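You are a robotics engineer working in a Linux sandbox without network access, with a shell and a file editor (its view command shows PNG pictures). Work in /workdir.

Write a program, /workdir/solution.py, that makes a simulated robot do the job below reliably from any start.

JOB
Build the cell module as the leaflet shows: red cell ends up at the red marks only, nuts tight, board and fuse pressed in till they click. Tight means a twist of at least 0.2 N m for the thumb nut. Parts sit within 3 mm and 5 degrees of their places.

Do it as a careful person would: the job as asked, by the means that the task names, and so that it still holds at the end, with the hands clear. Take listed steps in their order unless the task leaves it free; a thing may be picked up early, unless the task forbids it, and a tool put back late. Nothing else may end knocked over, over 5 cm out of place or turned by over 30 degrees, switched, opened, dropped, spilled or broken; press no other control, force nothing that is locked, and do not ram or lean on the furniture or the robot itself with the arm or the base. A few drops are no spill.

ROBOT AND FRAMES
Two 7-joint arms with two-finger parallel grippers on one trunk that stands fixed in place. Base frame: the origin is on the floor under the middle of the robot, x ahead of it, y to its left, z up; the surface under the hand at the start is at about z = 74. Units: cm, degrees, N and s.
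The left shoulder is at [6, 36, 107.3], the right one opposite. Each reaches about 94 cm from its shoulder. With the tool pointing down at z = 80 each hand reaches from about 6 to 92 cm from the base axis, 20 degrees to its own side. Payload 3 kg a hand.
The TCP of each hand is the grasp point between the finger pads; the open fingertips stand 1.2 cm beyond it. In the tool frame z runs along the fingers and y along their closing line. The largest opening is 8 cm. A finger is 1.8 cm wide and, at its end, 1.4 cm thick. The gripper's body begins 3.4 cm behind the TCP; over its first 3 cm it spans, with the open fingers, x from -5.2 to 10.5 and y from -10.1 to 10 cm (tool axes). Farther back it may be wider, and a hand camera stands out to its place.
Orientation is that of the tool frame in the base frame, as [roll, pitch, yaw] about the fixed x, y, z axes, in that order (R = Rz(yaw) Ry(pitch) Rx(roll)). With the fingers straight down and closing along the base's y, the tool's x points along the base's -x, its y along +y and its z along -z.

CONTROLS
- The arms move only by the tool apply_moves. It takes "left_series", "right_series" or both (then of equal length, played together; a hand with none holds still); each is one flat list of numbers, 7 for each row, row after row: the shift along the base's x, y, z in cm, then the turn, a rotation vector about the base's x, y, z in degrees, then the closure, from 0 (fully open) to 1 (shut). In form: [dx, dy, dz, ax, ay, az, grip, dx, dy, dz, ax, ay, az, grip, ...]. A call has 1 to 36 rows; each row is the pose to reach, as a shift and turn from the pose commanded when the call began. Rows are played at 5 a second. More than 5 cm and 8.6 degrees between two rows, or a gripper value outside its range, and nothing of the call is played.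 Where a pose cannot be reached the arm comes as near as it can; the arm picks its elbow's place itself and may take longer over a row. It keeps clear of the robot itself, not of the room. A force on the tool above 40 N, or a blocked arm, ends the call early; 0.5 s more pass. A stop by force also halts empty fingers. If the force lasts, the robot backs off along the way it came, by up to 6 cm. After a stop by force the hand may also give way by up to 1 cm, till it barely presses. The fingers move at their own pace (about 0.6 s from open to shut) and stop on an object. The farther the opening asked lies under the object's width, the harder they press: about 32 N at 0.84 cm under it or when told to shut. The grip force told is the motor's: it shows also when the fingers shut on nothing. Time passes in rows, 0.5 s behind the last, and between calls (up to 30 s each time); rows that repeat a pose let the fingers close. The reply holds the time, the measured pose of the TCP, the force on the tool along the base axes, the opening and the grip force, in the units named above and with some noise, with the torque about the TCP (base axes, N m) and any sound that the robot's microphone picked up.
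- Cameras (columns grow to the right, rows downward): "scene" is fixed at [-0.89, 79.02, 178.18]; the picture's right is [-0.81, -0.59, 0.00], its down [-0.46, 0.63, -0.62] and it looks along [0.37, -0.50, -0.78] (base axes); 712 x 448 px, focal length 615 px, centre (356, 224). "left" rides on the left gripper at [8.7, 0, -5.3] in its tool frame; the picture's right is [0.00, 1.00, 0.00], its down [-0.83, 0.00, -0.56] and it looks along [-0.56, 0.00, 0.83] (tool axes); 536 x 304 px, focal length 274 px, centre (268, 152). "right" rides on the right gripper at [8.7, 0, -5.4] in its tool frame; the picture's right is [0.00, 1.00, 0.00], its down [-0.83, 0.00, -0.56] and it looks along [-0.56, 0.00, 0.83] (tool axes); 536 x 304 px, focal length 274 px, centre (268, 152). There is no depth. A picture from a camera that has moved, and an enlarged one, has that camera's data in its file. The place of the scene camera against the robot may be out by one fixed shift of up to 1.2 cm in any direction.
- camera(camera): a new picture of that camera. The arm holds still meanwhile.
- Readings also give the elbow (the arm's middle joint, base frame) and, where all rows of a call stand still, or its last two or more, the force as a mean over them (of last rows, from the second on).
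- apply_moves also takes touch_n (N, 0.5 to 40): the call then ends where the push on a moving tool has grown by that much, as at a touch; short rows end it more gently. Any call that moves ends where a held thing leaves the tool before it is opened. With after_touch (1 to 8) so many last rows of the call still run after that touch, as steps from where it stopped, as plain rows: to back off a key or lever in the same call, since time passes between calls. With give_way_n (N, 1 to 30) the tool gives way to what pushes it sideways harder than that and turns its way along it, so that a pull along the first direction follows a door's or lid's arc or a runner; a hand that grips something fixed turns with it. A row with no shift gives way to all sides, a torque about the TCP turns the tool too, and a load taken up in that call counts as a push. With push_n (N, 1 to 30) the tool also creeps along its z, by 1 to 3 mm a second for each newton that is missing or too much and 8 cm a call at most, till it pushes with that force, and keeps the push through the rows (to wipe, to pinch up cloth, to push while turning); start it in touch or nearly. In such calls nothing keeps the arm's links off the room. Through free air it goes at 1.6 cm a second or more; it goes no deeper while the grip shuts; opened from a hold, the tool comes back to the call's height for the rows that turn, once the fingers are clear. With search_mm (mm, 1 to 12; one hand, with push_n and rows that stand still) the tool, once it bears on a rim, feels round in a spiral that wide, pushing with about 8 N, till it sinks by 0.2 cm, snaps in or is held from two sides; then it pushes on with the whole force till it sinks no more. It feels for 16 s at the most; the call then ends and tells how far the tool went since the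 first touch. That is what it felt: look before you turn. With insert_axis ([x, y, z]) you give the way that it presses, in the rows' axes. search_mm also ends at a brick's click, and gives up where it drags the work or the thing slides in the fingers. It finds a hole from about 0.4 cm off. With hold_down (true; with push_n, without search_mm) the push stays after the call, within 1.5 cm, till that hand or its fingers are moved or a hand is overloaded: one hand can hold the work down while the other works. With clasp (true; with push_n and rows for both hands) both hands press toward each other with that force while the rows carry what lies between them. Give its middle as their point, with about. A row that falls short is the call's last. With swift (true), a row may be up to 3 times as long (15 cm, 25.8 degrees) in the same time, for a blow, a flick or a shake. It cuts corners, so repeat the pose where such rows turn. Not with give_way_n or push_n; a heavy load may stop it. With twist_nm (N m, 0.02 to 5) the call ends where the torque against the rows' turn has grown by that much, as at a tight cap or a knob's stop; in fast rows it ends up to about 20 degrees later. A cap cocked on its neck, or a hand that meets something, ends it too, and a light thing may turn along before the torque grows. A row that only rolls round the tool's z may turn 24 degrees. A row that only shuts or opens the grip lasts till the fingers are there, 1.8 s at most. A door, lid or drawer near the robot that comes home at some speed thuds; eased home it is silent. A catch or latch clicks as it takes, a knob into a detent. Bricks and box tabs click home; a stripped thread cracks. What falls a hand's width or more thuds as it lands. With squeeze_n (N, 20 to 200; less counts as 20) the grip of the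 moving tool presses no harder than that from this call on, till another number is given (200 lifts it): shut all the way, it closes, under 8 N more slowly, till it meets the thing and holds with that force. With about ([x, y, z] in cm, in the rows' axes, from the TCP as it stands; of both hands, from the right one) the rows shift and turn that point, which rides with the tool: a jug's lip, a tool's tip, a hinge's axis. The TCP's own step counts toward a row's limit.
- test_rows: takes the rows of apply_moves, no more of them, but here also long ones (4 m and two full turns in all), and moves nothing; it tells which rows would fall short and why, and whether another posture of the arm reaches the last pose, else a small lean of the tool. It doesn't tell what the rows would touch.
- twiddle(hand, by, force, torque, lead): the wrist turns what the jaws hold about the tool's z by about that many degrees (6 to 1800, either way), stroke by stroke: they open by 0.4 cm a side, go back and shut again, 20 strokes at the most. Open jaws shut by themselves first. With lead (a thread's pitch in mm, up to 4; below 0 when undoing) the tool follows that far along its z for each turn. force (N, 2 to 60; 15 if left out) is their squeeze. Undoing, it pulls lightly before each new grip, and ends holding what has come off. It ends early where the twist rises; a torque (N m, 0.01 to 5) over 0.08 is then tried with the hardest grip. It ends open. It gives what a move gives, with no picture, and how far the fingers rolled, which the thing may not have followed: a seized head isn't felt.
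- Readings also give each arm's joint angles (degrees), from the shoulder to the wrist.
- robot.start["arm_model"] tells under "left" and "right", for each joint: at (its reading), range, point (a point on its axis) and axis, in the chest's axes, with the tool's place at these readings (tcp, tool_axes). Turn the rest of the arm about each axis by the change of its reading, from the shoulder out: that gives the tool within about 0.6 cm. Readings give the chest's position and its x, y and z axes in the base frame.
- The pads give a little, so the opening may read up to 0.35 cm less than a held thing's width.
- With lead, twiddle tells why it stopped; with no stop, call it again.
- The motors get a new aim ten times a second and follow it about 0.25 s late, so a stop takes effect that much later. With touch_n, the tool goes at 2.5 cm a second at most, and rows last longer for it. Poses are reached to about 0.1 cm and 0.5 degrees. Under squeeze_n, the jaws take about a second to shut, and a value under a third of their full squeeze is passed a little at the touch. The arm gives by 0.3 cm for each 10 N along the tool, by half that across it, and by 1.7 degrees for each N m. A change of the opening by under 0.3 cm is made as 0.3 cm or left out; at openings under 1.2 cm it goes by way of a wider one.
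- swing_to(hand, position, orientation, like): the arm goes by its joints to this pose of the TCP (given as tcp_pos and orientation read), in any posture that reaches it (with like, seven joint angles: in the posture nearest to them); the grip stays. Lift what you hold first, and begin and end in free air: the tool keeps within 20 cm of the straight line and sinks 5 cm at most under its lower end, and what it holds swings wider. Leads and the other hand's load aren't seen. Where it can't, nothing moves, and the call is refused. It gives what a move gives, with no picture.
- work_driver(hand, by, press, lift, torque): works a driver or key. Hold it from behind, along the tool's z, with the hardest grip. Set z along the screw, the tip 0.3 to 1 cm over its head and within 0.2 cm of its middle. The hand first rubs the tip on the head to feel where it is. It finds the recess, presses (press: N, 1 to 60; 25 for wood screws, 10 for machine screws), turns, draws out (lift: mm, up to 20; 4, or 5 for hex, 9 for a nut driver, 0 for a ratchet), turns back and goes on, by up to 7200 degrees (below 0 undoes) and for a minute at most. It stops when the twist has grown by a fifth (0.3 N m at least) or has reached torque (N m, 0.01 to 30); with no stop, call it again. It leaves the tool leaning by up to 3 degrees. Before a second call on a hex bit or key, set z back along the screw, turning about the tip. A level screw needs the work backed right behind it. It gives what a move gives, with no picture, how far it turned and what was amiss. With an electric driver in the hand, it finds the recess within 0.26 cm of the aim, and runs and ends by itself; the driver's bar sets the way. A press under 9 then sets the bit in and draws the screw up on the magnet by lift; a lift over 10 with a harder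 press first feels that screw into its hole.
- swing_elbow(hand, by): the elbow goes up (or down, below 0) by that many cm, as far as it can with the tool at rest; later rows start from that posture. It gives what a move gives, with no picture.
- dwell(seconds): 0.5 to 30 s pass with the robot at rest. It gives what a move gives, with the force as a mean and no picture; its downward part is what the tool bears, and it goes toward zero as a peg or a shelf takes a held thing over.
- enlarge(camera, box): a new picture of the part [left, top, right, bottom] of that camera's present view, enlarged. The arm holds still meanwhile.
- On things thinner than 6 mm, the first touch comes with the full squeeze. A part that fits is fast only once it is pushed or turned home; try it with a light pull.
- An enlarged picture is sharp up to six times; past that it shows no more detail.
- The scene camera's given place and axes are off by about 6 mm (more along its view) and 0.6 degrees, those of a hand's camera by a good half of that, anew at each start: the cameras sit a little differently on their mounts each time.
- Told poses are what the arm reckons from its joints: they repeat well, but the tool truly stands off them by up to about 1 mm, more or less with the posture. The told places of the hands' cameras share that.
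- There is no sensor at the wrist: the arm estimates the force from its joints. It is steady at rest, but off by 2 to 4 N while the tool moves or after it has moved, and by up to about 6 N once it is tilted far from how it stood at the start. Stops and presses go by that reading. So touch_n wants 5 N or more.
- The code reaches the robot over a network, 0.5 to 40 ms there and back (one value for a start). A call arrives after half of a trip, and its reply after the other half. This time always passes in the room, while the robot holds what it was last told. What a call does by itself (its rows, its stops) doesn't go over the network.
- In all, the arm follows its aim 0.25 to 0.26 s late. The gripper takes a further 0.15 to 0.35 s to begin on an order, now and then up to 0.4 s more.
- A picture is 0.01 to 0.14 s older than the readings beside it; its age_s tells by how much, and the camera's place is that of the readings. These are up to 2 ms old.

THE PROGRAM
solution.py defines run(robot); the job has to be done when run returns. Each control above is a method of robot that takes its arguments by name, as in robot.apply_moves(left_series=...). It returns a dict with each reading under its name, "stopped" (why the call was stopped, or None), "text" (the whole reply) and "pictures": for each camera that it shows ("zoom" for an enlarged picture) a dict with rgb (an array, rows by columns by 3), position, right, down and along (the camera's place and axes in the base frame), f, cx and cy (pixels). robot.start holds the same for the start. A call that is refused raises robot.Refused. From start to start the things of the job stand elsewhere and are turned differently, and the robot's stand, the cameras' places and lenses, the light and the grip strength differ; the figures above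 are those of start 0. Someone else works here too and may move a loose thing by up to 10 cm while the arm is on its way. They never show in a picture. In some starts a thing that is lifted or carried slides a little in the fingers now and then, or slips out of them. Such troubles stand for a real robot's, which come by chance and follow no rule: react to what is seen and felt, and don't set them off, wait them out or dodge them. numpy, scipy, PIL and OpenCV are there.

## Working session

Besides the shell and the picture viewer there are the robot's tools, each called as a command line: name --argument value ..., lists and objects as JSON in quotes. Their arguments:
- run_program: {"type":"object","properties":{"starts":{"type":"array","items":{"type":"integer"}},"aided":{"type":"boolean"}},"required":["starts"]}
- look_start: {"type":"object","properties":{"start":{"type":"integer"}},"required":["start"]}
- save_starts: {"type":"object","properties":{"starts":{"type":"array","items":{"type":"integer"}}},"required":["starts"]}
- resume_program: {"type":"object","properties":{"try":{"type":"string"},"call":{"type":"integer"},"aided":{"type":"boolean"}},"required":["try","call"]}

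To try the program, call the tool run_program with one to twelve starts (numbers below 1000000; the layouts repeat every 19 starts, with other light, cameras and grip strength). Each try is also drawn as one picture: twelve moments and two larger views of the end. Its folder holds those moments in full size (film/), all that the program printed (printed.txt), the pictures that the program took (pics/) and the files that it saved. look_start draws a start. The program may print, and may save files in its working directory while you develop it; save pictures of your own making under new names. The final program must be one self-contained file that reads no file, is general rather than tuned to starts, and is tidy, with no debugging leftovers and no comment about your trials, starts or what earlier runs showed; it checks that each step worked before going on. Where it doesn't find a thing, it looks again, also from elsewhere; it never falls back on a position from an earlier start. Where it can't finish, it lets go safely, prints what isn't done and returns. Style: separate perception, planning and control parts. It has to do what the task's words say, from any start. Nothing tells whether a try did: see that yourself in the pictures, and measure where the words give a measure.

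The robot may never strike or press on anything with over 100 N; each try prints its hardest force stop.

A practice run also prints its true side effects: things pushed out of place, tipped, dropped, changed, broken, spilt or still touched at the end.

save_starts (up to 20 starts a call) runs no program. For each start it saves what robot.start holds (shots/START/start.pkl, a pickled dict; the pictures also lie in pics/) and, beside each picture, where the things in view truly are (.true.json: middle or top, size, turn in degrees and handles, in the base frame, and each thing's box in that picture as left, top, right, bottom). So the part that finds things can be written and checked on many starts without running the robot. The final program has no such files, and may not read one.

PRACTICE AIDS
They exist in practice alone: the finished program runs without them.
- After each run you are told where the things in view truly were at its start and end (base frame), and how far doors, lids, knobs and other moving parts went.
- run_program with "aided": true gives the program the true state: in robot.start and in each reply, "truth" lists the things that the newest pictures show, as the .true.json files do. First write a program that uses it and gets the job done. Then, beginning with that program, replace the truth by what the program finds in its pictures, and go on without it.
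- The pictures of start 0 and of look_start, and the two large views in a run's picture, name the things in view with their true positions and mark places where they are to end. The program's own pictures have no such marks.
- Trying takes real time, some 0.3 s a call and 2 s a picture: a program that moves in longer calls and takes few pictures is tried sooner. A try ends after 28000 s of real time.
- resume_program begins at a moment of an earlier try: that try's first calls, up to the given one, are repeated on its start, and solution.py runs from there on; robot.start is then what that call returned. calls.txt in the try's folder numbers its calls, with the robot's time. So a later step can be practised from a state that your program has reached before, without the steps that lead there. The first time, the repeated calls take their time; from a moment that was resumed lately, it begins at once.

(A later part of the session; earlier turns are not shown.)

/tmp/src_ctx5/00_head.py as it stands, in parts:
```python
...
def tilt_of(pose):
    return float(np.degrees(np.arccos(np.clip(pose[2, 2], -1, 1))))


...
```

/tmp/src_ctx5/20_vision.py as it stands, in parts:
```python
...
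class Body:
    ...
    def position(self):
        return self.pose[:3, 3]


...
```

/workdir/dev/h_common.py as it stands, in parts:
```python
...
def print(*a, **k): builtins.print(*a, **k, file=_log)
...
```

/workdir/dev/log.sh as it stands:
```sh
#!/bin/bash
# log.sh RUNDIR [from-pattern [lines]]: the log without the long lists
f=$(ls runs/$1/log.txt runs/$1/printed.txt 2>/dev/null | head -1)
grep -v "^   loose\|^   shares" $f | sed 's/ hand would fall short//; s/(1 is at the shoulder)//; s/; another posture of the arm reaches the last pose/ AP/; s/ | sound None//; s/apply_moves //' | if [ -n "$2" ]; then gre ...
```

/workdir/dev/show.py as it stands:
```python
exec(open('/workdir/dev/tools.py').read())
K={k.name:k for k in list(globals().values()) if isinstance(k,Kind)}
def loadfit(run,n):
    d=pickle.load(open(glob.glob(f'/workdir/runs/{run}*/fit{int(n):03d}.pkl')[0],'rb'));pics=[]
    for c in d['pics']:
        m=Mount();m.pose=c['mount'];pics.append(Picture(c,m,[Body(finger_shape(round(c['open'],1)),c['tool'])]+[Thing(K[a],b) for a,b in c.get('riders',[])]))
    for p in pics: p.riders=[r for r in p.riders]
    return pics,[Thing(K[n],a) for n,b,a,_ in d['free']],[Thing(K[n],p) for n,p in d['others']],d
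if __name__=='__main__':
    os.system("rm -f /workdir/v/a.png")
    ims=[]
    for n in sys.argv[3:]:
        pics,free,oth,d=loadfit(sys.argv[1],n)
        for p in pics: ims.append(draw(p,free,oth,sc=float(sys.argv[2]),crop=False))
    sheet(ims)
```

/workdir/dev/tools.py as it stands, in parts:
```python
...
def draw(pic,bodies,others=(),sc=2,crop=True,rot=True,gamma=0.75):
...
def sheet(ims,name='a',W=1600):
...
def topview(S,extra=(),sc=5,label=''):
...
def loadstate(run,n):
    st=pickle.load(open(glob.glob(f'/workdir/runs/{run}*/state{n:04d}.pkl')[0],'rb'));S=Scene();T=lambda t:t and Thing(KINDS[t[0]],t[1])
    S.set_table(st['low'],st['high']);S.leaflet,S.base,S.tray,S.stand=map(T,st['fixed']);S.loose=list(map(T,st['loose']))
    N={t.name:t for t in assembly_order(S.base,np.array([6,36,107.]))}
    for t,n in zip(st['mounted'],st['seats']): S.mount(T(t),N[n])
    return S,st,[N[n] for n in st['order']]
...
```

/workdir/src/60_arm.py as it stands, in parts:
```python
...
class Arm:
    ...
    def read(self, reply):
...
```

View /workdir/runs/047_start21/film.png

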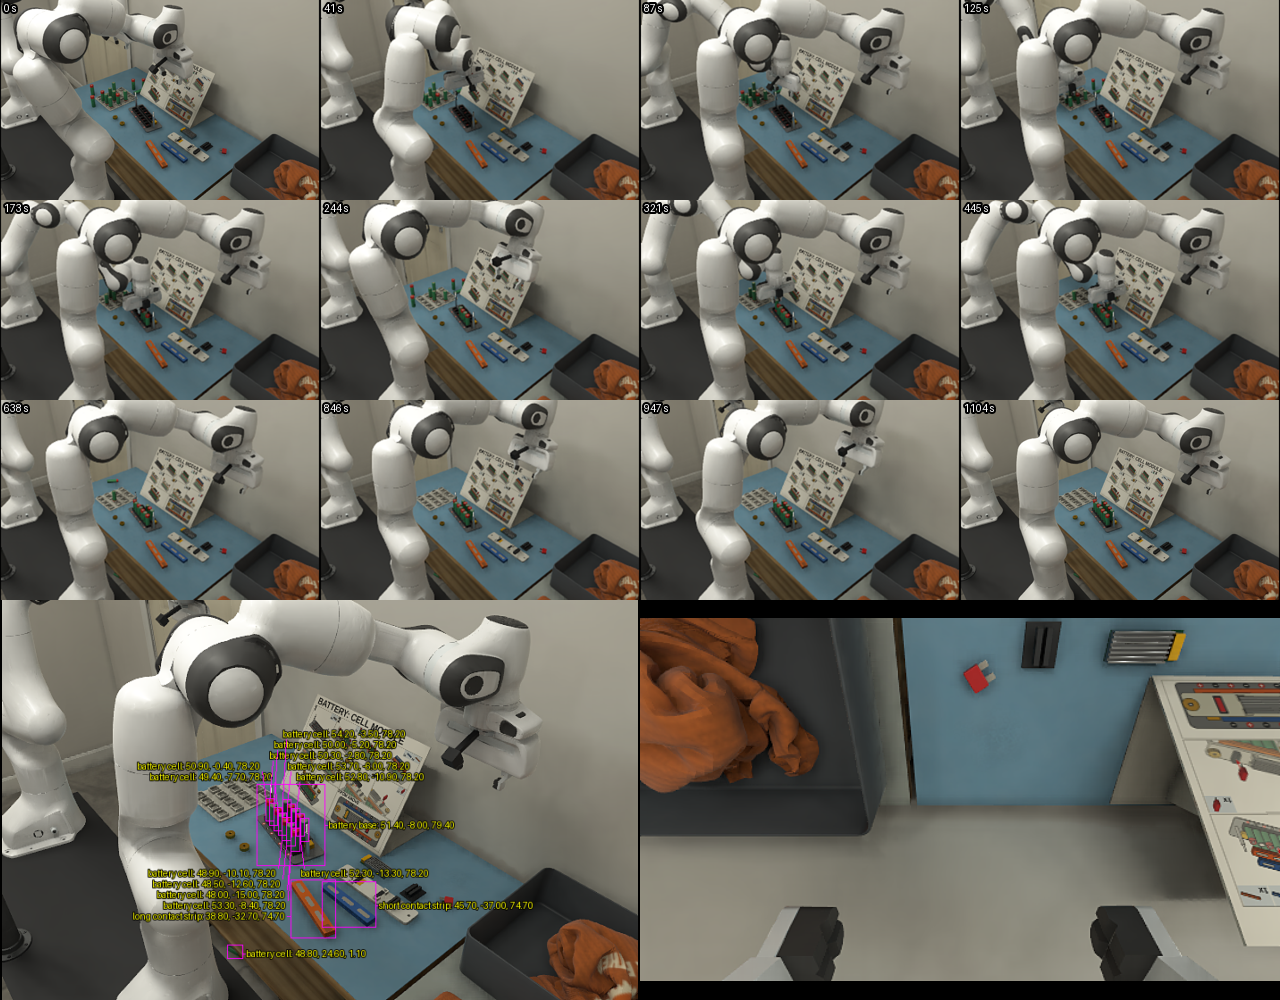

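```bash
cd /workdir; grep -n "look cell\|put down\|^== \|sound t" runs/047_start21/log.txt | sed -n 17,40p | cut -c1-150; python3 - <<'EOF'
exec(open('/workdir/dev/tools.py').read())
ims=[]
for run in ('047_start21','047_start28','047_start31','047_start33'):
    n=int(sorted(glob.glob(f'runs/{run}/state*'))[-2][-8:-4]);S,st,seats=loadstate(run,n);ims.append(topview(S,sc=6,label=run));print(run,n,S.low,S.high,[(t.kind.name,t.position.round(1).tolist(),round(tilt_of(t.pose))) for t in S.loose][:5])
sheet(ims,W=1400)
EOF
```

```text
64:  strange 0.0  [36]  look cell 1 share 0.96 [-0.05  0.05 -0.02] [35.93 18.8  77.48] 0
72:== 7  cell 6 of the short row call 260 real 387
73:  strange 0.0  [41]  look cell 1 share 0.75 [-0.12  0.13 -0.  ] [47.46 19.11 77.89] 180
81:== 8  cell 5 of the short row call 283 real 408
82:  strange 0.0  [46]  look cell 1 share 0.94 [-0.1   0.09 -0.03] [41.35 29.45 77.46] 0
89:== 9  cell 4 of the short row call 307 real 432
90:  strange 0.0  [51]  look cell 1 share 0.82 [-0.08  0.09 -0.01] [52.49 23.08 77.89] 180
98:== 10  cell 3 of the short row call 331 real 455
99:  strange 0.0  [56]  look cell 1 share 0.59 [-0.12  0.07 -0.01] [68.94 15.58 77.5 ] 0
102:  strange 0.0  put down False -0.04760754191912042
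103:== 10  cell 3 of the short row call 351 real 487
104:  strange 0.0  [58]  look cell 1 share 0.97 [-0.01  0.02 -0.01] [34.99  7.02 77.48] 0
107:   call 365 dwell STOP  | sound thud
109:== recover 1 call 365
113:== 10  cell 3 of the short row call 388 real 553
114:  strange 0.0  [59]  look cell 2 share 0.70 [ 0.02  0.   -0.06] [64.04 13.76 74.95] 90
116:   call 405 apply_moves STOP stopped in row 13 (left hand): the held thing left the tool; the commanded pose is now the measured one | sound thud
118:== recover 2 call 406
122:== 10  cell 3 of the short row call 429 real 676
123:  strange 0.0  [60]  look cell 3 share 0.72 [-0.08  0.04  0.1 ] [58.55 34.56 75.03] 90
126:  strange 0.0  put down False -0.09622555496781615
127:== 10  cell 3 of the short row call 455 real 704
129:  strange 0.0  [62]  look cell 1 share 0.97 [-0.09 -0.16 -0.03] [ 34.91 -15.16  77.46] 0
137:== 11  cell 2 of the short row call 481 real 728
047_start21 659 [ 30. -60.] [83.333 43.   ] [('clamp bar', [53.1, -38.4, 74.0], 1), ('long strip', [38.8, -32.7, 73.8], 0), ('short strip', [45.8, -36.9, 74.0], 0), ('board', [60.2, -32.0, 73.9], 0), ('fuse', [63.3, -50.5, 74.3], 90)]
047_start28 519 [ 35.    -59.667] [88.333 43.333] [('clamp bar', [57.8, -38.9, 74.1], 1), ('long strip', [42.3, -22.9, 74.1], 0), ('short strip', [46.6, -40.8, 74.2], 1), ('cell', [46.2, 31.9, 77.5], 0), ('board', [64.7, -31.2, 73.9], 0)]
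047_start31 960 [ 40. -65.] [93. 38.] [('fuse', [85.2, -47.6, 74.2], 82)]
047_start33 993 [ 25.333 -54.667] [78.333 48.333] [('fuse', [46.7, -12.6, 83.9], 72)]
```

View /workdir/v/a.png

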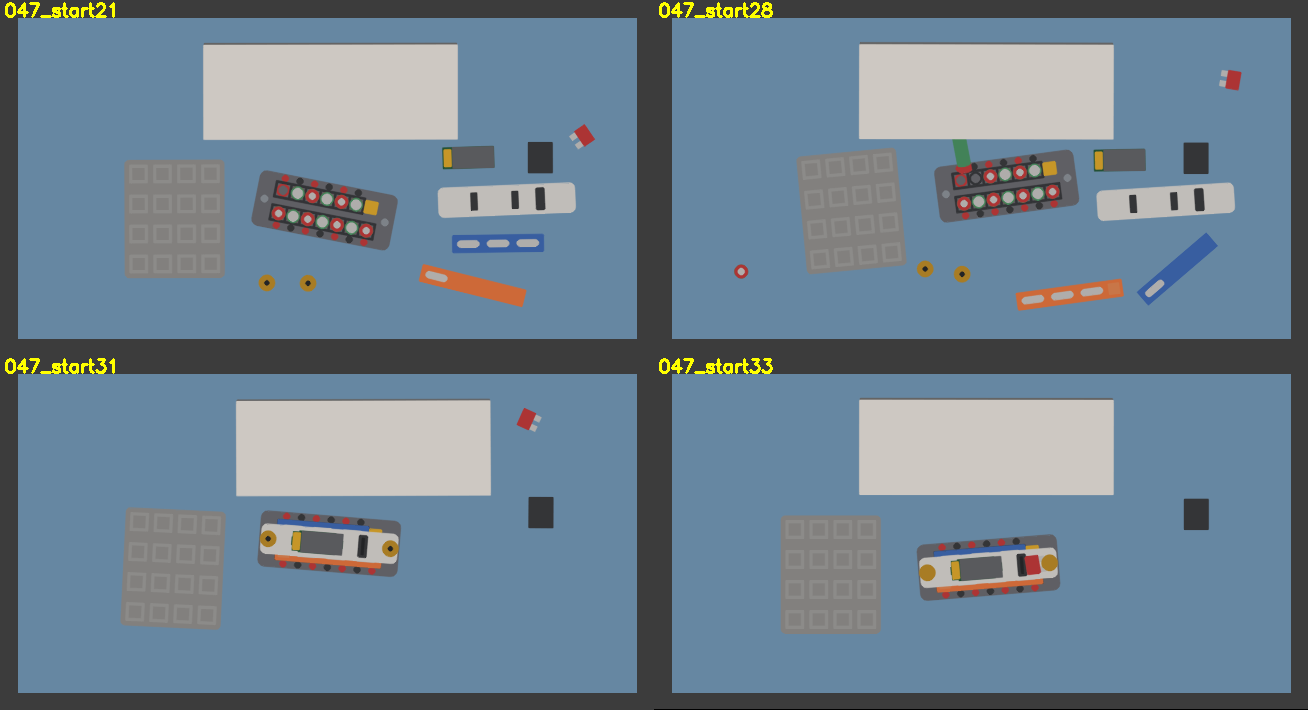

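```bash
cd /workdir; W=200 dev/log.sh 047_start33 "== 19" 22 | grep -v "^   astray"; echo; W=200 dev/log.sh 047_start36 "== 19" 30| grep -v "^   astray"; grep -h "40 N\|force on the tool" runs/047_start3[36]/log.txt | cut -c1-220
```

```text
== 19  fuse call 796 real 1227
  strange 0.0  [105]  look fuse 2 share 0.85 [ 0.1  -0.12 -0.32] [ 62.36 -42.75  74.36] 92
  gripped right 2.81 [0.  0.  1.8] (2, 2.9, 180, -32, 0.0, 0.0, 0.0, 0.0) [ 0.01  0.03 -0.04]
  [106]  place clamp bar 2 0.86 [-0.04 -0.02  0.02  0.   -0.01 -0.  ]
  [107]  hold 0.42 [0.03 0.   0.12] [-0.12  0.38  0.09]
  [108]  hold 0.65 [ 0.53 -0.06 -0.05] [-0.51 16.65  0.51]
   call 824 STOP stopped in row 6 (right hand): touch
  seat True 0.95 [0.0, -1.3, 3.1] [-0.01 -0.13]
   push 10.0 False [ 46.65 -11.55  86.05] [-2.2, -0.3, 14.1] 
  felt -0.08 [0.9, 0.3, 2.8] [-0.16 -0.65]
   push 18.0 False [ 46.63 -11.49  85.94] [-1.7, 4.2, 17.3] 
   push 24.0 False [ 46.62 -11.38  85.73] [-2.3, 6.7, 19.3] 
   push 30.0 False [ 46.63 -11.4   85.49] [-2.8, 7.9, 26.4] 
  [109]  inspect 2 0.07 [-0.08 -0.04  0.16  0.09 -0.08  0.05]
Looking again for the fuse, which is not in its seat.
== recover 1 call 838
   unwind right [-46.2, 0.0, 29.1, 112.0, -0.1, 67.9, -17.0]
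== 19  fuse call 864 real 1359
Looking again for a way to take the fuse.
== recover 2 call 864
== 19  fuse call 889 real 1388
Looking again for a way to take the fuse.

== 19  fuse call 766 real 1091
  strange 6.5Looking again for a thing that was moved.
== recover 1 call 770
   unwind right [-38.7, 0.0, 21.9, 112.1, -0.4, 67.7, -16.7]
== 19  fuse call 796 real 1131
  strange 0.0  [104]  look fuse 3 share 0.95 [-0.17 -0.1   0.1 ] [ 66.91 -32.5   74.32] 92
  gripped right 2.81 [0.  0.  1.8] (2, 2.9, 180, -32, 0.0, 0.0, 0.0, 0.0) [-0.04 -0.03 -0.  ]
  [105]  place clamp bar 2 0.80 [ 0.04 -0.01 -0.02 -0.   -0.01  0.1 ]
  [106]  hold 0.52 [-0.02 -0.   -0.07] [ 0.05  0.02 -0.05]
  [107]  hold 0.54 [ 0.69 -0.06 -0.18] [-0.78 11.83 -0.26]
Looking again for the fuse in the fingers.
== recover 2 call 823
== 19  fuse call 848 real 1200
  [108]  hold 0.65 [ 0.01 -0.   -0.04] [ 0.15  1.39 -0.12]
  strange 0.0  put down False 0.029580781833018932
== 19  fuse call 857 real 1216
  strange 8.0Looking again for a thing that was moved.
== recover 3 call 861
== 19  fuse call 888 real 1248
  strange 0.0  [109]  look fuse 3 share 0.87 [-0.08 -0.05  0.1 ] [ 53.05 -19.22  74.38] 91
  gripped right 2.82 [0.  0.  1.6] (2, 2.9, 0, 0, 0, 0, 0.0, 0.0) [-0.03  0.    0.05]
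  [110]  hold 0.90 [-0.04 -0.02  0.06] [ 0.05 -1.21 -0.11]
  strange 0.0  put down False -0.0666505401563171
== 19  fuse call 912 real 1273
  strange 0.0  [111]  look fuse 3 share 0.85 [ 0.03 -0.07 -0.11] [ 45.03 -16.74  74.32] 91
  gripped right 2.82 [0.  0.  1.8] (2, 2.9, 0, 50, 0.0, 0.0, 0.0, 0.0) [ 0.01 -0.08 -0.  ]
  [112]  place clamp bar 2 0.60 [ 0.05 -0.01  0.02  0.   -0.    0.06]
  [113]  hold 0.99 [ 0.14 -0.02 -0.03] [ 0.13 -0.42 -0.05]
   call 943 STOP stopped in row 5 (right hand): touch
  seat True 0.49 [-0.1, 2.5, 1.7] [ 0.02 -0.02]
   call 944 STOP  | sound snap
   call 705 apply_moves STOP stopped in row 1 (right hand): the force on the tool passed its limit at 40 N (the readings are from after the stop); the commanded pose is now the measured one | sound None
   call 738 apply_moves STOP stopped in row 1 (right hand): the force on the tool passed its limit at 40 N (the readings are from after the stop); the commanded pose is now the measured one | sound None
   call 639 apply_moves STOP stopped in row 1 (right hand): the force on the tool passed its limit at 40 N (the readings are from after the stop); the commanded pose is now the measured one | sound None
   call 709 apply_moves STOP stopped in row 1 (right hand): the force on the tool passed its limit at 40 N (the readings are from after the stop); the commanded pose is now the measured one | sound None
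```

```bash
cd /workdir; g(){ W=170 dev/log.sh $1 | grep -B$3 -m1 -- "$2"; echo; }; g 047_start31 "for the nut" 3; g 047_start32 "for the nut" 3; g 047_start24 "for the board" 3; g 047_start20 "board in the f" 7; g 047_start25 "fuse in the f" 7; g 047_start33 "bar in the f" 6; g 047_start33 "room round" 3; g 047_start31 "room round" 3;  g 047_start22 "room round" 3
```

```text
== 17  second nut call 585 real 820
  strange 0.0  [92]  look nut 1 share 0.86 [-0.22  0.02 -0.  ] [53.83 -2.44 73.98] 0
  gripped right 0.0 [0.  0.  1.4] (None, 2.54, 30, 0.0, 0.0, 0.0, 0.0, 0.0) [0.04 0.05 0.03]
Looking again for the nut.

== 17  second nut call 552 real 748
  strange 0.0  [88]  look nut 1 share 0.82 [-0.05 -0.02  0.03] [49.51  8.01 73.89] 0
  gripped left 0.0 [0.  0.  1.4] (None, 2.54, -90, 0.0, 0.0, 0.0, 0.0, 0.0) [-0.02 -0.01  0.09]
Looking again for the nut.

== 18  board call 722 real 1064
  strange 0.0  [99]  look board 1 share 0.70 [-0.09 -0.05 -0.  ] [ 62.11 -22.15  73.93] 0
  gripped right 0.0 [0.  0.  1.3] (0, 3.4, 180, 0.0, 0.0, 0.0, 0.0, 1.0) [-0.01 -0.09 -0.  ]
Looking again for the board.

  put down False -0.09037773966309715
== 18  board call 946 real 1529
  strange 0.0  [108]  look board 3 share 0.55 [ 0.31  0.18 -0.05] [ 57.98 -20.82  73.95] 1
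  gripped right 3.34 [0.  0.  1.3] (0, 3.4, 0, 0.0, 0.0, 0.0, 0.0, 0.0) [-0.02 -0.02 -0.02]
  [109]  place clamp bar 2 0.75 [-0.08 -0.03  0.04  0.   -0.   -0.01]
  [110]  hold 0.36 [-0.02 -0.    0.19] [ 0.01 -1.23 -0.02]
  [111]  hold 0.12 [ 2.06  0.05 -1.13] [-0.12 18.22  0.04]
Looking again for the board in the fingers.

  put down True 0.035833010540869736
== 19  fuse call 731 real 1078
  strange 0.0  [99]  look fuse 2 share 0.94 [-0.47  0.02 -0.1 ] [ 58.53 -22.98  74.33] 92
  gripped right 2.82 [0.  0.  1.8] (2, 2.9, 0, 50, 0.0, 0.0, 0.0, 0.0) [-0.07  0.05  0.03]
  [100]  place clamp bar 2 0.83 [-0.09  0.02 -0.01 -0.01  0.03  0.05]
  [101]  hold 0.51 [0.01 0.02 0.11] [-0.2  -0.06  0.1 ]
  [102]  hold 0.27 [-1.55  0.07  1.38] [-0.75 -3.63  0.08]
Looking again for the fuse in the fingers.

== 15  clamp bar call 489 real 574
  strange 0.0  [81]  look clamp bar 1 share 0.96 [-0.02 -0.01 -0.04] [ 47.74 -33.11  73.92] 0
  gripped right 4.78 [0.  0.  1.3] (0, 4.82, 180, 0.0, 0.0, 0.0, 0.0, 0.0) [-0.01 -0.01  0.02]
  [82]  place base 2 0.91 [ 0.03 -0.01  0.02 -0.01  0.    0.01]
  [83]  hold 0.13 [-0.01  0.01  0.13] [-0.01 -0.61  0.02]
  [84]  hold 0.39 [-0.27  0.01  0.55] [-0.35 -0.73 -0.56]
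Looking again for the clamp bar in the fingers.

== 13  blue strip call 368 real 439
  strange 0.0  [70]  look short strip 1 share 0.55 [-0.   -0.03 -0.02] [ 41.31 -30.1   74.  ] 0
   call 379 STOP stopped in row 3 (right hand): touch
Looking again for the room round the short strip.

  [3]  [4]calibrated left 3 0.88 [0.96 0.92 0.96] [ 0.24 -0.01 -0.54 -0.16 -0.22  0.05] [ 64.76 -13.61  74.03] [-94.76   0.02]
== 0  cell 7 of the long row call 52 real 164
  strange 0.0  [5]  look cell 2 share 0.81 [ 0.03  0.05 -0.05] [69.76  0.02 75.47] 83
Looking again for the room round the cell.

  [70]  inspect 1 0.72 [-0.05  0.03 -0.02 -0.21  0.3  -0.16]
== 11  cell 5 of the short row call 537 real 850
  strange 0.0  [71]  look cell 3 share 0.66 [-0.21 -0.15  0.37] [55.1   6.53 76.11] 108
Looking again for the room round the cell.
```

```bash
cd /workdir; W=170 dev/log.sh 047_start33 "fasten" 22; python3 - <<'EOF'
import sys;sys.argv=['x']
__name__='m';exec(open('/workdir/dev/show.py').read())
ims=[]
for run,n in (('047_start33',107),('047_start33',108),('047_start36',106),('047_start25',101),('047_start20',110),('047_start33',83)):
    pics,free,oth,d=loadfit(run,n);ims.append(draw(pics[0],free,oth,sc=1,crop=False))
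sheet(ims,W=1620)
EOF
```

```text
== 16 fasten first nut call 634 real 965
  [96]  place clamp bar 2 0.90 [ 0.01 -0.01 -0.02 -0.   -0.    0.02]
   wring 80 0.0 {'twist_nm': 0.18000000000000002} 24.3 2.51 False [1.3, 1.7, 1.0]
   call 651 STOP stopped in row 18 (right hand): the torque grew by the amount asked; the commanded pose is now the measured one
   wring 80 0.0 {'twist_nm': 0.18000000000000002} 23.9 2.51 True [-0.6, 1.1, 1.1]
   call 655 STOP stopped in row 19 (right hand): the torque grew by the amount asked; the commanded pose is now the measured one
   wring 80 0.0 {'twist_nm': 0.18000000000000002} 23.7 2.46 True [1.0, 2.0, 0.4]
   wring 40 0.0 {'twist_nm': 0.32000000000000006} 24.3 2.51 False [-0.3, 1.2, 1.1]
   wring 40 0.0 {'twist_nm': 0.32000000000000006} 24.6 2.51 False [-1.8, 2.7, 1.9]
   call 666 STOP stopped in row 5 (right hand): touch
   wring 32 12.0 {} 24.4 2.48 False [-1.7, -1.9, 15.2]
  [97]  place clamp bar 2 0.89 [-0.02  0.03  0.   -0.01  0.    0.07]
   call 684 STOP stopped in row 4 (right hand): the torque grew by the amount asked; the commanded pose is now the measured one
   wring 80 0.0 {'twist_nm': 0.18000000000000002} 24.3 2.51 True [0.0, 0.5, 1.7]
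   wring 80 0.0 {'twist_nm': 0.18000000000000002} 24.4 2.48 False [0.5, 0.9, 1.1]
   call 692 STOP stopped in row 3 (right hand): the torque grew by the amount asked; the commanded pose is now the measured one
   wring 80 0.0 {'twist_nm': 0.18000000000000002} 24.2 2.51 True [-1.5, -0.5, 0.7]
   wring 40 0.0 {'twist_nm': 0.32000000000000006} 24.1 2.48 False [0.3, 0.7, 1.2]
   wring 40 0.0 {'twist_nm': 0.32000000000000006} 24.3 2.46 False [0.2, 0.0, 2.8]
   call 703 STOP stopped in row 5 (right hand): touch
   call 705 STOP stopped in row 1 (right hand): the force on the tool passed its limit at 40 N (the readings are from after the stop); the commanded pose is now the measu
   wring 32 12.0 {} 23.7 2.51 False [1.1, 1.1, 0.4]
  [98]  place clamp bar 2 0.90 [-0.05 -0.08 -0.02 -0.   -0.    0.08]
```

View /workdir/v/a.png

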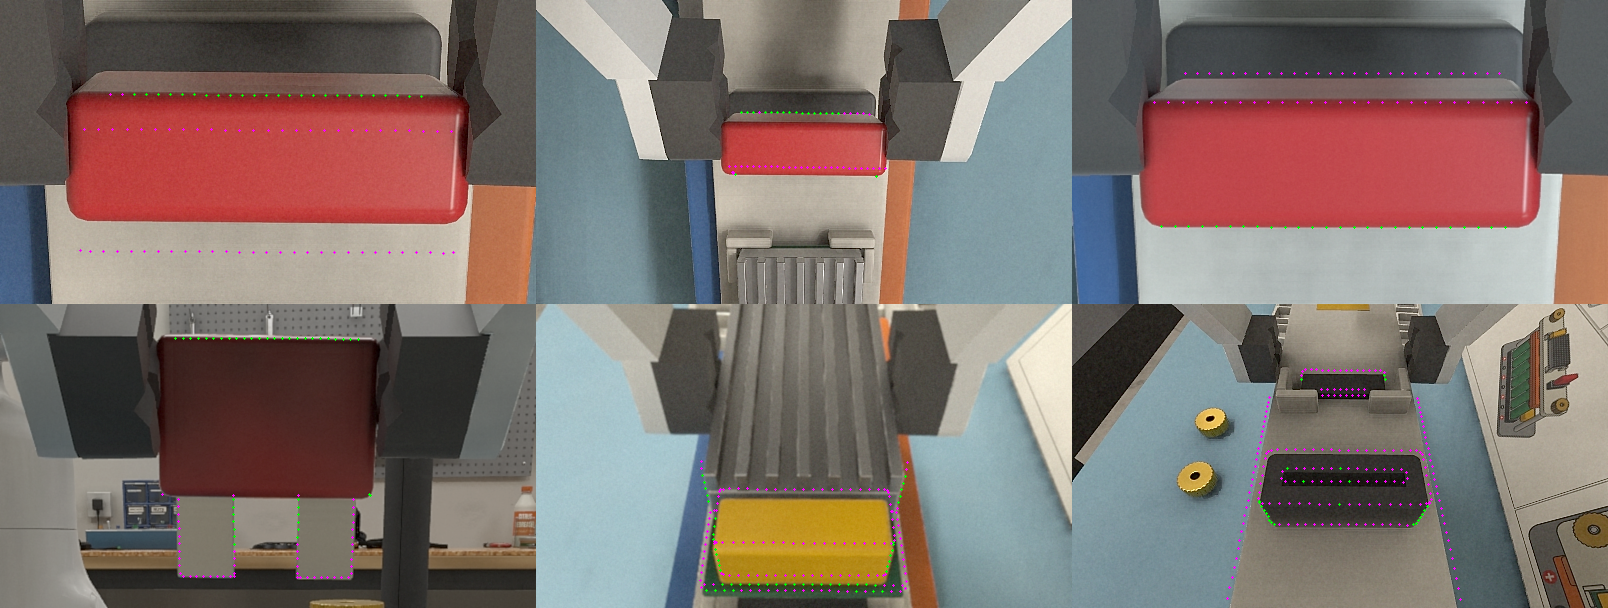

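```bash
cd /workdir; for f in runs/036_*/log.txt runs/047_*/log.txt; do awk '/^== 19/{on=1} on&&/gripped/{split($0,a,"("); split(a[2],b,","); printf " |w%s lean%s", b[2], b[4]} on&&/ hold /{for(i=1;i<=NF;i++) if($i=="hold") printf " h%s", $(i+1)} on&&/  seat /{printf " seat %s", $3} on&&/snap/{printf " SNAP"} END{if(on) print ""}' $f; done
```

```text
 |w 2.9 lean 50 h0.97 seat 0.50 SNAP
 |w 3.1 lean 0 h0.96 |w 2.9 lean 50 h1.00 seat 0.52 SNAP
 |w 2.9 lean 50 h0.98 seat 0.56 SNAP
 |w 2.9 lean 0 h0.56 |w 2.9 lean 50 h0.94 seat 0.55 SNAP
 |w 2.9 lean 22 h0.18 h0.18 |w 2.9 lean 50
 |w 2.9 lean 50 h0.99 seat 0.97 SNAP
 |w 3.1 lean 0 h0.74 |w 2.9 lean 50 h1.00 seat 0.56 SNAP
 |w 2.9 lean 0 h0.89 |w 2.9 lean 50 h0.98 seat 0.51 SNAP
 |w 2.9 lean 0 h0.68 |w 2.9 lean 50 h0.75 seat 0.48 SNAP
 |w 2.9 lean 0 h0.84 |w 2.9 lean -32 h0.78 seat 0.51 SNAP
 |w 2.9 lean 0 h0.87 |w 2.9 lean 50 h1.00 seat 0.55 SNAP
 |w 2.9 lean 22 h0.09 h0.16 |w 2.9 lean 50 h0.51 h0.27 h1.00 seat 0.02 |w 0.9 lean 0.0 h0.91 seat 0.59 SNAP

 |w 2.9 lean 50 h0.97 seat 0.04 |w 0.9 lean 0.0 h0.92 seat 0.59 SNAP
 |w 2.9 lean -32 h0.42 h0.65 seat 0.95
 |w 2.9 lean -32 h0.52 h0.54 h0.65 |w 2.9 lean 0 h0.90 |w 2.9 lean 50 h0.99 seat 0.49 SNAP
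```

```bash
cd /workdir; wc -l src/*.py; cat src/60_arm.py
```

```text
    96 src/00_head.py
   134 src/10_shapes.py
   164 src/12_parts.py
   257 src/20_vision.py
   277 src/30_survey.py
   124 src/40_scene.py
   489 src/50_plan.py
   212 src/60_arm.py
   444 src/70_job.py
  2197 total


# ======================================================================================
# Control
# ======================================================================================

TOUCH = 6.0  # the push at which a careful move stops


class Arm:
    """One arm with its gripper and camera."""

    def __init__(self, robot, side, scene):
        self.robot, self.side, self.scene = robot, side, scene
        self.reach = Reach(robot.start["arm_model"][side], np.array(robot.start["chest position"]))
        self.mount, self.parked = Mount(), False
        self.asked, self.load, self.grip, self.hold, self.clicked = 8.0, None, None, None, False
        self.read(robot.start)
        plain = robot.start["pictures"][side]
        self.focal, self.view_size = plain["f"], np.array(plain["rgb"].shape[1::-1])

    def read(self, reply):
        self.opening, self.joints = reply[f"{self.side}_grip_width"], reply[f"{self.side}_joint angles"]
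        self.upward_force, self.squeeze = reply[f"{self.side}_wrist_force"][2], reply[f"{self.side}_finger_force"]
        self.clicked |= any(sound in (reply.get("heard") or "") for sound in ("snap", "click"))
        self.reply, self.pose = reply, shift(*reply[f"{self.side}_tcp_pos"])
        self.pose[:3, :3] = Rotation.from_euler("xyz", reply[f"{self.side}_orientation"], degrees=True).as_matrix()
        if self.load:
            self.load.pose = self.pose @ self.hold

    def ask(self, control, **arguments):
        try:
            return getattr(self.robot, control)(**arguments)
        except self.robot.Refused as refusal:
            raise Lost(f"a way that the robot takes ({refusal})") from None

    def call(self, control, **arguments):
        """Uses a control that moves, and gives the reason for which it stopped early, if any."""
        reply = self.ask(control, **arguments)
        self.read(reply)
        if self.load and "left the tool" in (reply["stopped"] or ""):
            self.read(self.ask("dwell", seconds=1.0))
        if self.load and self.opening < 0.3:
            name, self.load = self.load.kind.name, None
            raise Lost(f"the {name}, which slipped out of the fingers")
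        return reply["stopped"]

    def series(self, poses):
        """The poses as rows; a turn that goes on past 180 degrees keeps its sense."""
        numbers, last = [], np.zeros(3)
        for pose in poses:
            spin = rotation_between(self.pose, pose)
            last = min((spin, spin - 360 * unit(spin)), key=lambda one: length(one - last))
            numbers += [*(pose[:3, 3] - self.pose[:3, 3]), *last, 1 - self.asked / 8]
        return {f"{self.side}_series": [float(number) for number in numbers]}

    def play(self, poses, **options):
        """Moves through the poses, in as many calls as it takes, until something stops it."""
        poses = list(poses)
        while poses:
            count = 1
            while count < min(36, len(poses)) and length(rotation_between(self.pose, poses[count])) < 170:
                count += 1
            stopped = self.call("apply_moves", **self.series(poses[:count]), **options)
            if stopped:
                return stopped
            poses = poses[count:]
        return None

    def can_follow(self, corners):
        for coarseness in (1.0, 1.5, 2.5, 5.0):
            poses = [pose for start, end in zip([self.pose, *corners], corners)
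                     for pose in self.reach.line(start, end, 5.0 * coarseness, 15.0 * coarseness)]
            if len(poses) <= 36:
                break
        return "fall short" not in self.ask("test_rows", **self.series(poses[:36]))["text"]

    def rows(self, corners):
        """Poses that lead from here through the corners, slowing down at each."""
        lines = [self.reach.line(start, end, 4.0, 8.0, eased=True) for start, end in zip([self.pose, *corners], corners)
                 if length(offset_from(start, end)) > 0.02]
        return sum(lines, []) + corners[-1:]

    def follow(self, corners):
        """Moves through free air from corner to corner."""
        self.parked = False
        stopped = self.play(self.rows(corners))
        if stopped or length(self.pose[:3, 3] - corners[-1][:3, 3]) > 1.0:
            print("   short", self.pose[:3, 3], corners[-1][:3, 3], self.joints, self.reply["text"][:200])  #D
            raise Lost(f"the way of the {self.side} arm, which was held up")

    def carried(self):
        return Load(self.load.shape, self.hold) if self.load else None

    def way_to(self, goal, opening, then=()):
        """A clear route to the goal that the arm can follow, and go on from to further poses; or None."""
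        options = routes(self.scene, self.reach, self.pose, goal, max(opening, self.opening), self.carried())
        return next((route for route in itertools.islice(options, 3) if self.can_follow([*route, *then])), None)

    def travel(self, goal, opening=None, route=None):
        """Goes up, across and down to the goal, and sets the empty fingers on the way across."""
        route = route or self.way_to(goal, opening or self.opening)
        if not route:
            raise Lost(f"a way for the {self.side} arm")
        if opening is not None and not self.load:
            if route[0][2, 3] - self.pose[2, 3] > 2.0 and lowest(hand_at(self.pose, self.opening)) < TRAVEL_Z - 2.0:
                self.follow(route[:1])
            self.asked = opening
        self.follow(route)

    def withdraw(self):
        """Goes straight up to the height for travel, as far as it can."""
        self.play(self.rows([above(self.pose, self.opening, self.carried())]))

    def swing(self, joints):
        pose = self.reach.tool_at(joints)
        self.call("swing_to", hand=self.side, position=pose[:3, 3].tolist(), like=joints.tolist(),
                  orientation=Rotation.from_matrix(pose[:3, :3]).as_euler("xyz", degrees=True).tolist())

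    def is_twisted(self):
        """Whether the elbow has wandered so far round that the shoulder may run out of range."""
        return abs(self.joints[2]) > (90 if self.load else 60)

    def park(self):
        """Takes the hand up and aside. There a twisted upper arm is stood upright and turned back about itself."""
        goal = self.reach.tool_at(UPRIGHT)
        route = next(routes(self.scene, self.reach, self.pose, goal, self.opening, self.carried()), None)
        self.follow(route or [raised(self.pose, max(0.0, goal[2, 3] - self.pose[2, 3])), goal])
        if abs(self.joints[2]) > 20:
            print("   unwind", self.side, self.joints)  #D
            self.swing(UPRIGHT + np.clip(self.joints[0] - UPRIGHT[0], -145, 145) * np.array([1, 0, -1, 0, 0, 0, 0]))
        self.swing(RESTING)
        self.parked = True

    def creep(self, goal, step, touch=TOUCH):
        """Goes straight to the goal in short steps. Tells whether it met something on the way."""
        return bool(self.play(self.reach.line(self.pose, goal, step, 1.0), touch_n=touch))

    def descend(self, goal):
        """Goes over the goal and down to it, and stops at anything that is unexpectedly there."""
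        over = raised(goal, max(0.0, self.pose[2, 3] - goal[2, 3]))
        if length(offset_from(self.pose, over) / [1, 1, 1, 5, 5, 5]) > 0.15:
            self.follow([over])
        if self.play(self.reach.line(self.pose, goal, 0.5, 2.0), touch_n=TOUCH + 3):
            raise Lost(f"what the {self.side} hand met on its way down")

    def push(self, forces, **options):
        """Pushes straight down with one force after the other, until something clicks; then eases off."""
        idle = self.upward_force
        for force in forces:
            if not self.clicked:
                self.play([self.pose] * 8, push_n=force, insert_axis=[0.0, 0.0, -1.0], **options)
                print("   push", force, self.clicked, self.pose[:3, 3], self.reply[self.side + "_wrist_force"], self.reply["text"].split("time_s")[0][:300].strip())  #D
        for _ in range(6):
            if self.upward_force - idle > 2.0:
                self.play([raised(self.pose, 0.03 * (self.upward_force - idle))] * 2)

    def screw(self, angle):
        """Turns the nut between the fingers on, lightly, and the open hand back again."""
        start, wrist, stopped = self.pose, self.joints[6], None
        while angle > 20 and not stopped:
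            stopped = self.call("twiddle", hand=self.side, by=min(angle, 720), lead=10 * THREAD_PITCH)
            print("   screw", angle, self.reply["fingers rolled"], self.reply["strokes"], self.pose[:3, 3], self.joints[6])  #D
            angle -= max(self.reply["fingers rolled"], 100)
        self.asked = self.opening
        about = self.reach.sense * (wrist - self.joints[6])
        back = about + wrap(yaw_of(inverse(self.pose) @ start) - about)
        self.play([self.pose @ turn(z=roll) for roll in np.linspace(0, back, int(abs(back) / 8) + 2)])

    def wring(self, middle, angle, press=0.0, **options):
        """One stroke on a nut with the hardest grip, while the fingertips press what lies under it down.
        Gives the grip's force, and whether the twist ended the stroke."""
        opening = self.asked
        self.follow([middle @ turn(z=-angle / 2)])
        if press:
            self.creep(raised(self.pose, -0.8), 0.1)
            self.play([self.pose] * 8, push_n=press)
        self.set_opening(0.0)
        gripped, force = self.opening > NUT_RADIUS, self.squeeze
        stopped = gripped and self.play([self.pose @ turn(z=roll) for roll in np.arange(4.0, angle + 1, 4.0)], **options)
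        print("   wring", angle, press, options, force, self.opening, bool(stopped), self.reply[self.side + "_wrist_force"])  #D
        self.set_opening(opening)
        if not gripped:
            raise Lost("the nut")
        return force, bool(stopped)

    def set_opening(self, opening):
        self.asked = opening
        self.play([self.pose])

    def window(self, points, margin):
        """The part of the camera's view that holds the points, with a margin in cm round them."""
        size, seen = self.view_size, apply(inverse(self.pose @ CAMERA @ self.mount.pose), points)
        seen[:, 2] = np.maximum(seen[:, 2], 1.0)
        pixels = size / 2 + self.focal * seen[:, :2] / seen[:, 2:]
        border = margin * self.focal / seen[:, 2].mean()
        low, high = np.clip(pixels.min(0) - border, 0, size), np.clip(pixels.max(0) + border, 0, size)
        half = size / 2 * max(1 / 6, *((high - low) / size))
        middle = np.clip((low + high) / 2, half, size - half)
        return [float(edge) for edge in (*(middle - half), *(middle + half))]

    def look(self, points=None, margin=0.6):
        """A picture from the hand camera; of the given points alone, if there are any."""
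        if points is None:
            data = self.ask("camera", camera=self.side)["pictures"][self.side]
        else:
            data = self.ask("enlarge", camera=self.side, box=self.window(points, margin))["pictures"]["zoom"]
        data = {**data, "position": self.pose[:3, 3] + (told_pose(data) @ inverse(CAMERA))[:3, :3] @ CAMERA[:3, 3]}
        riders = [Body(finger_shape(round(self.opening, 1)), self.pose)]
        if self.load:
            riders.append(Thing(self.load.kind, self.load.pose))
        return Picture(data, self.mount, riders)
```

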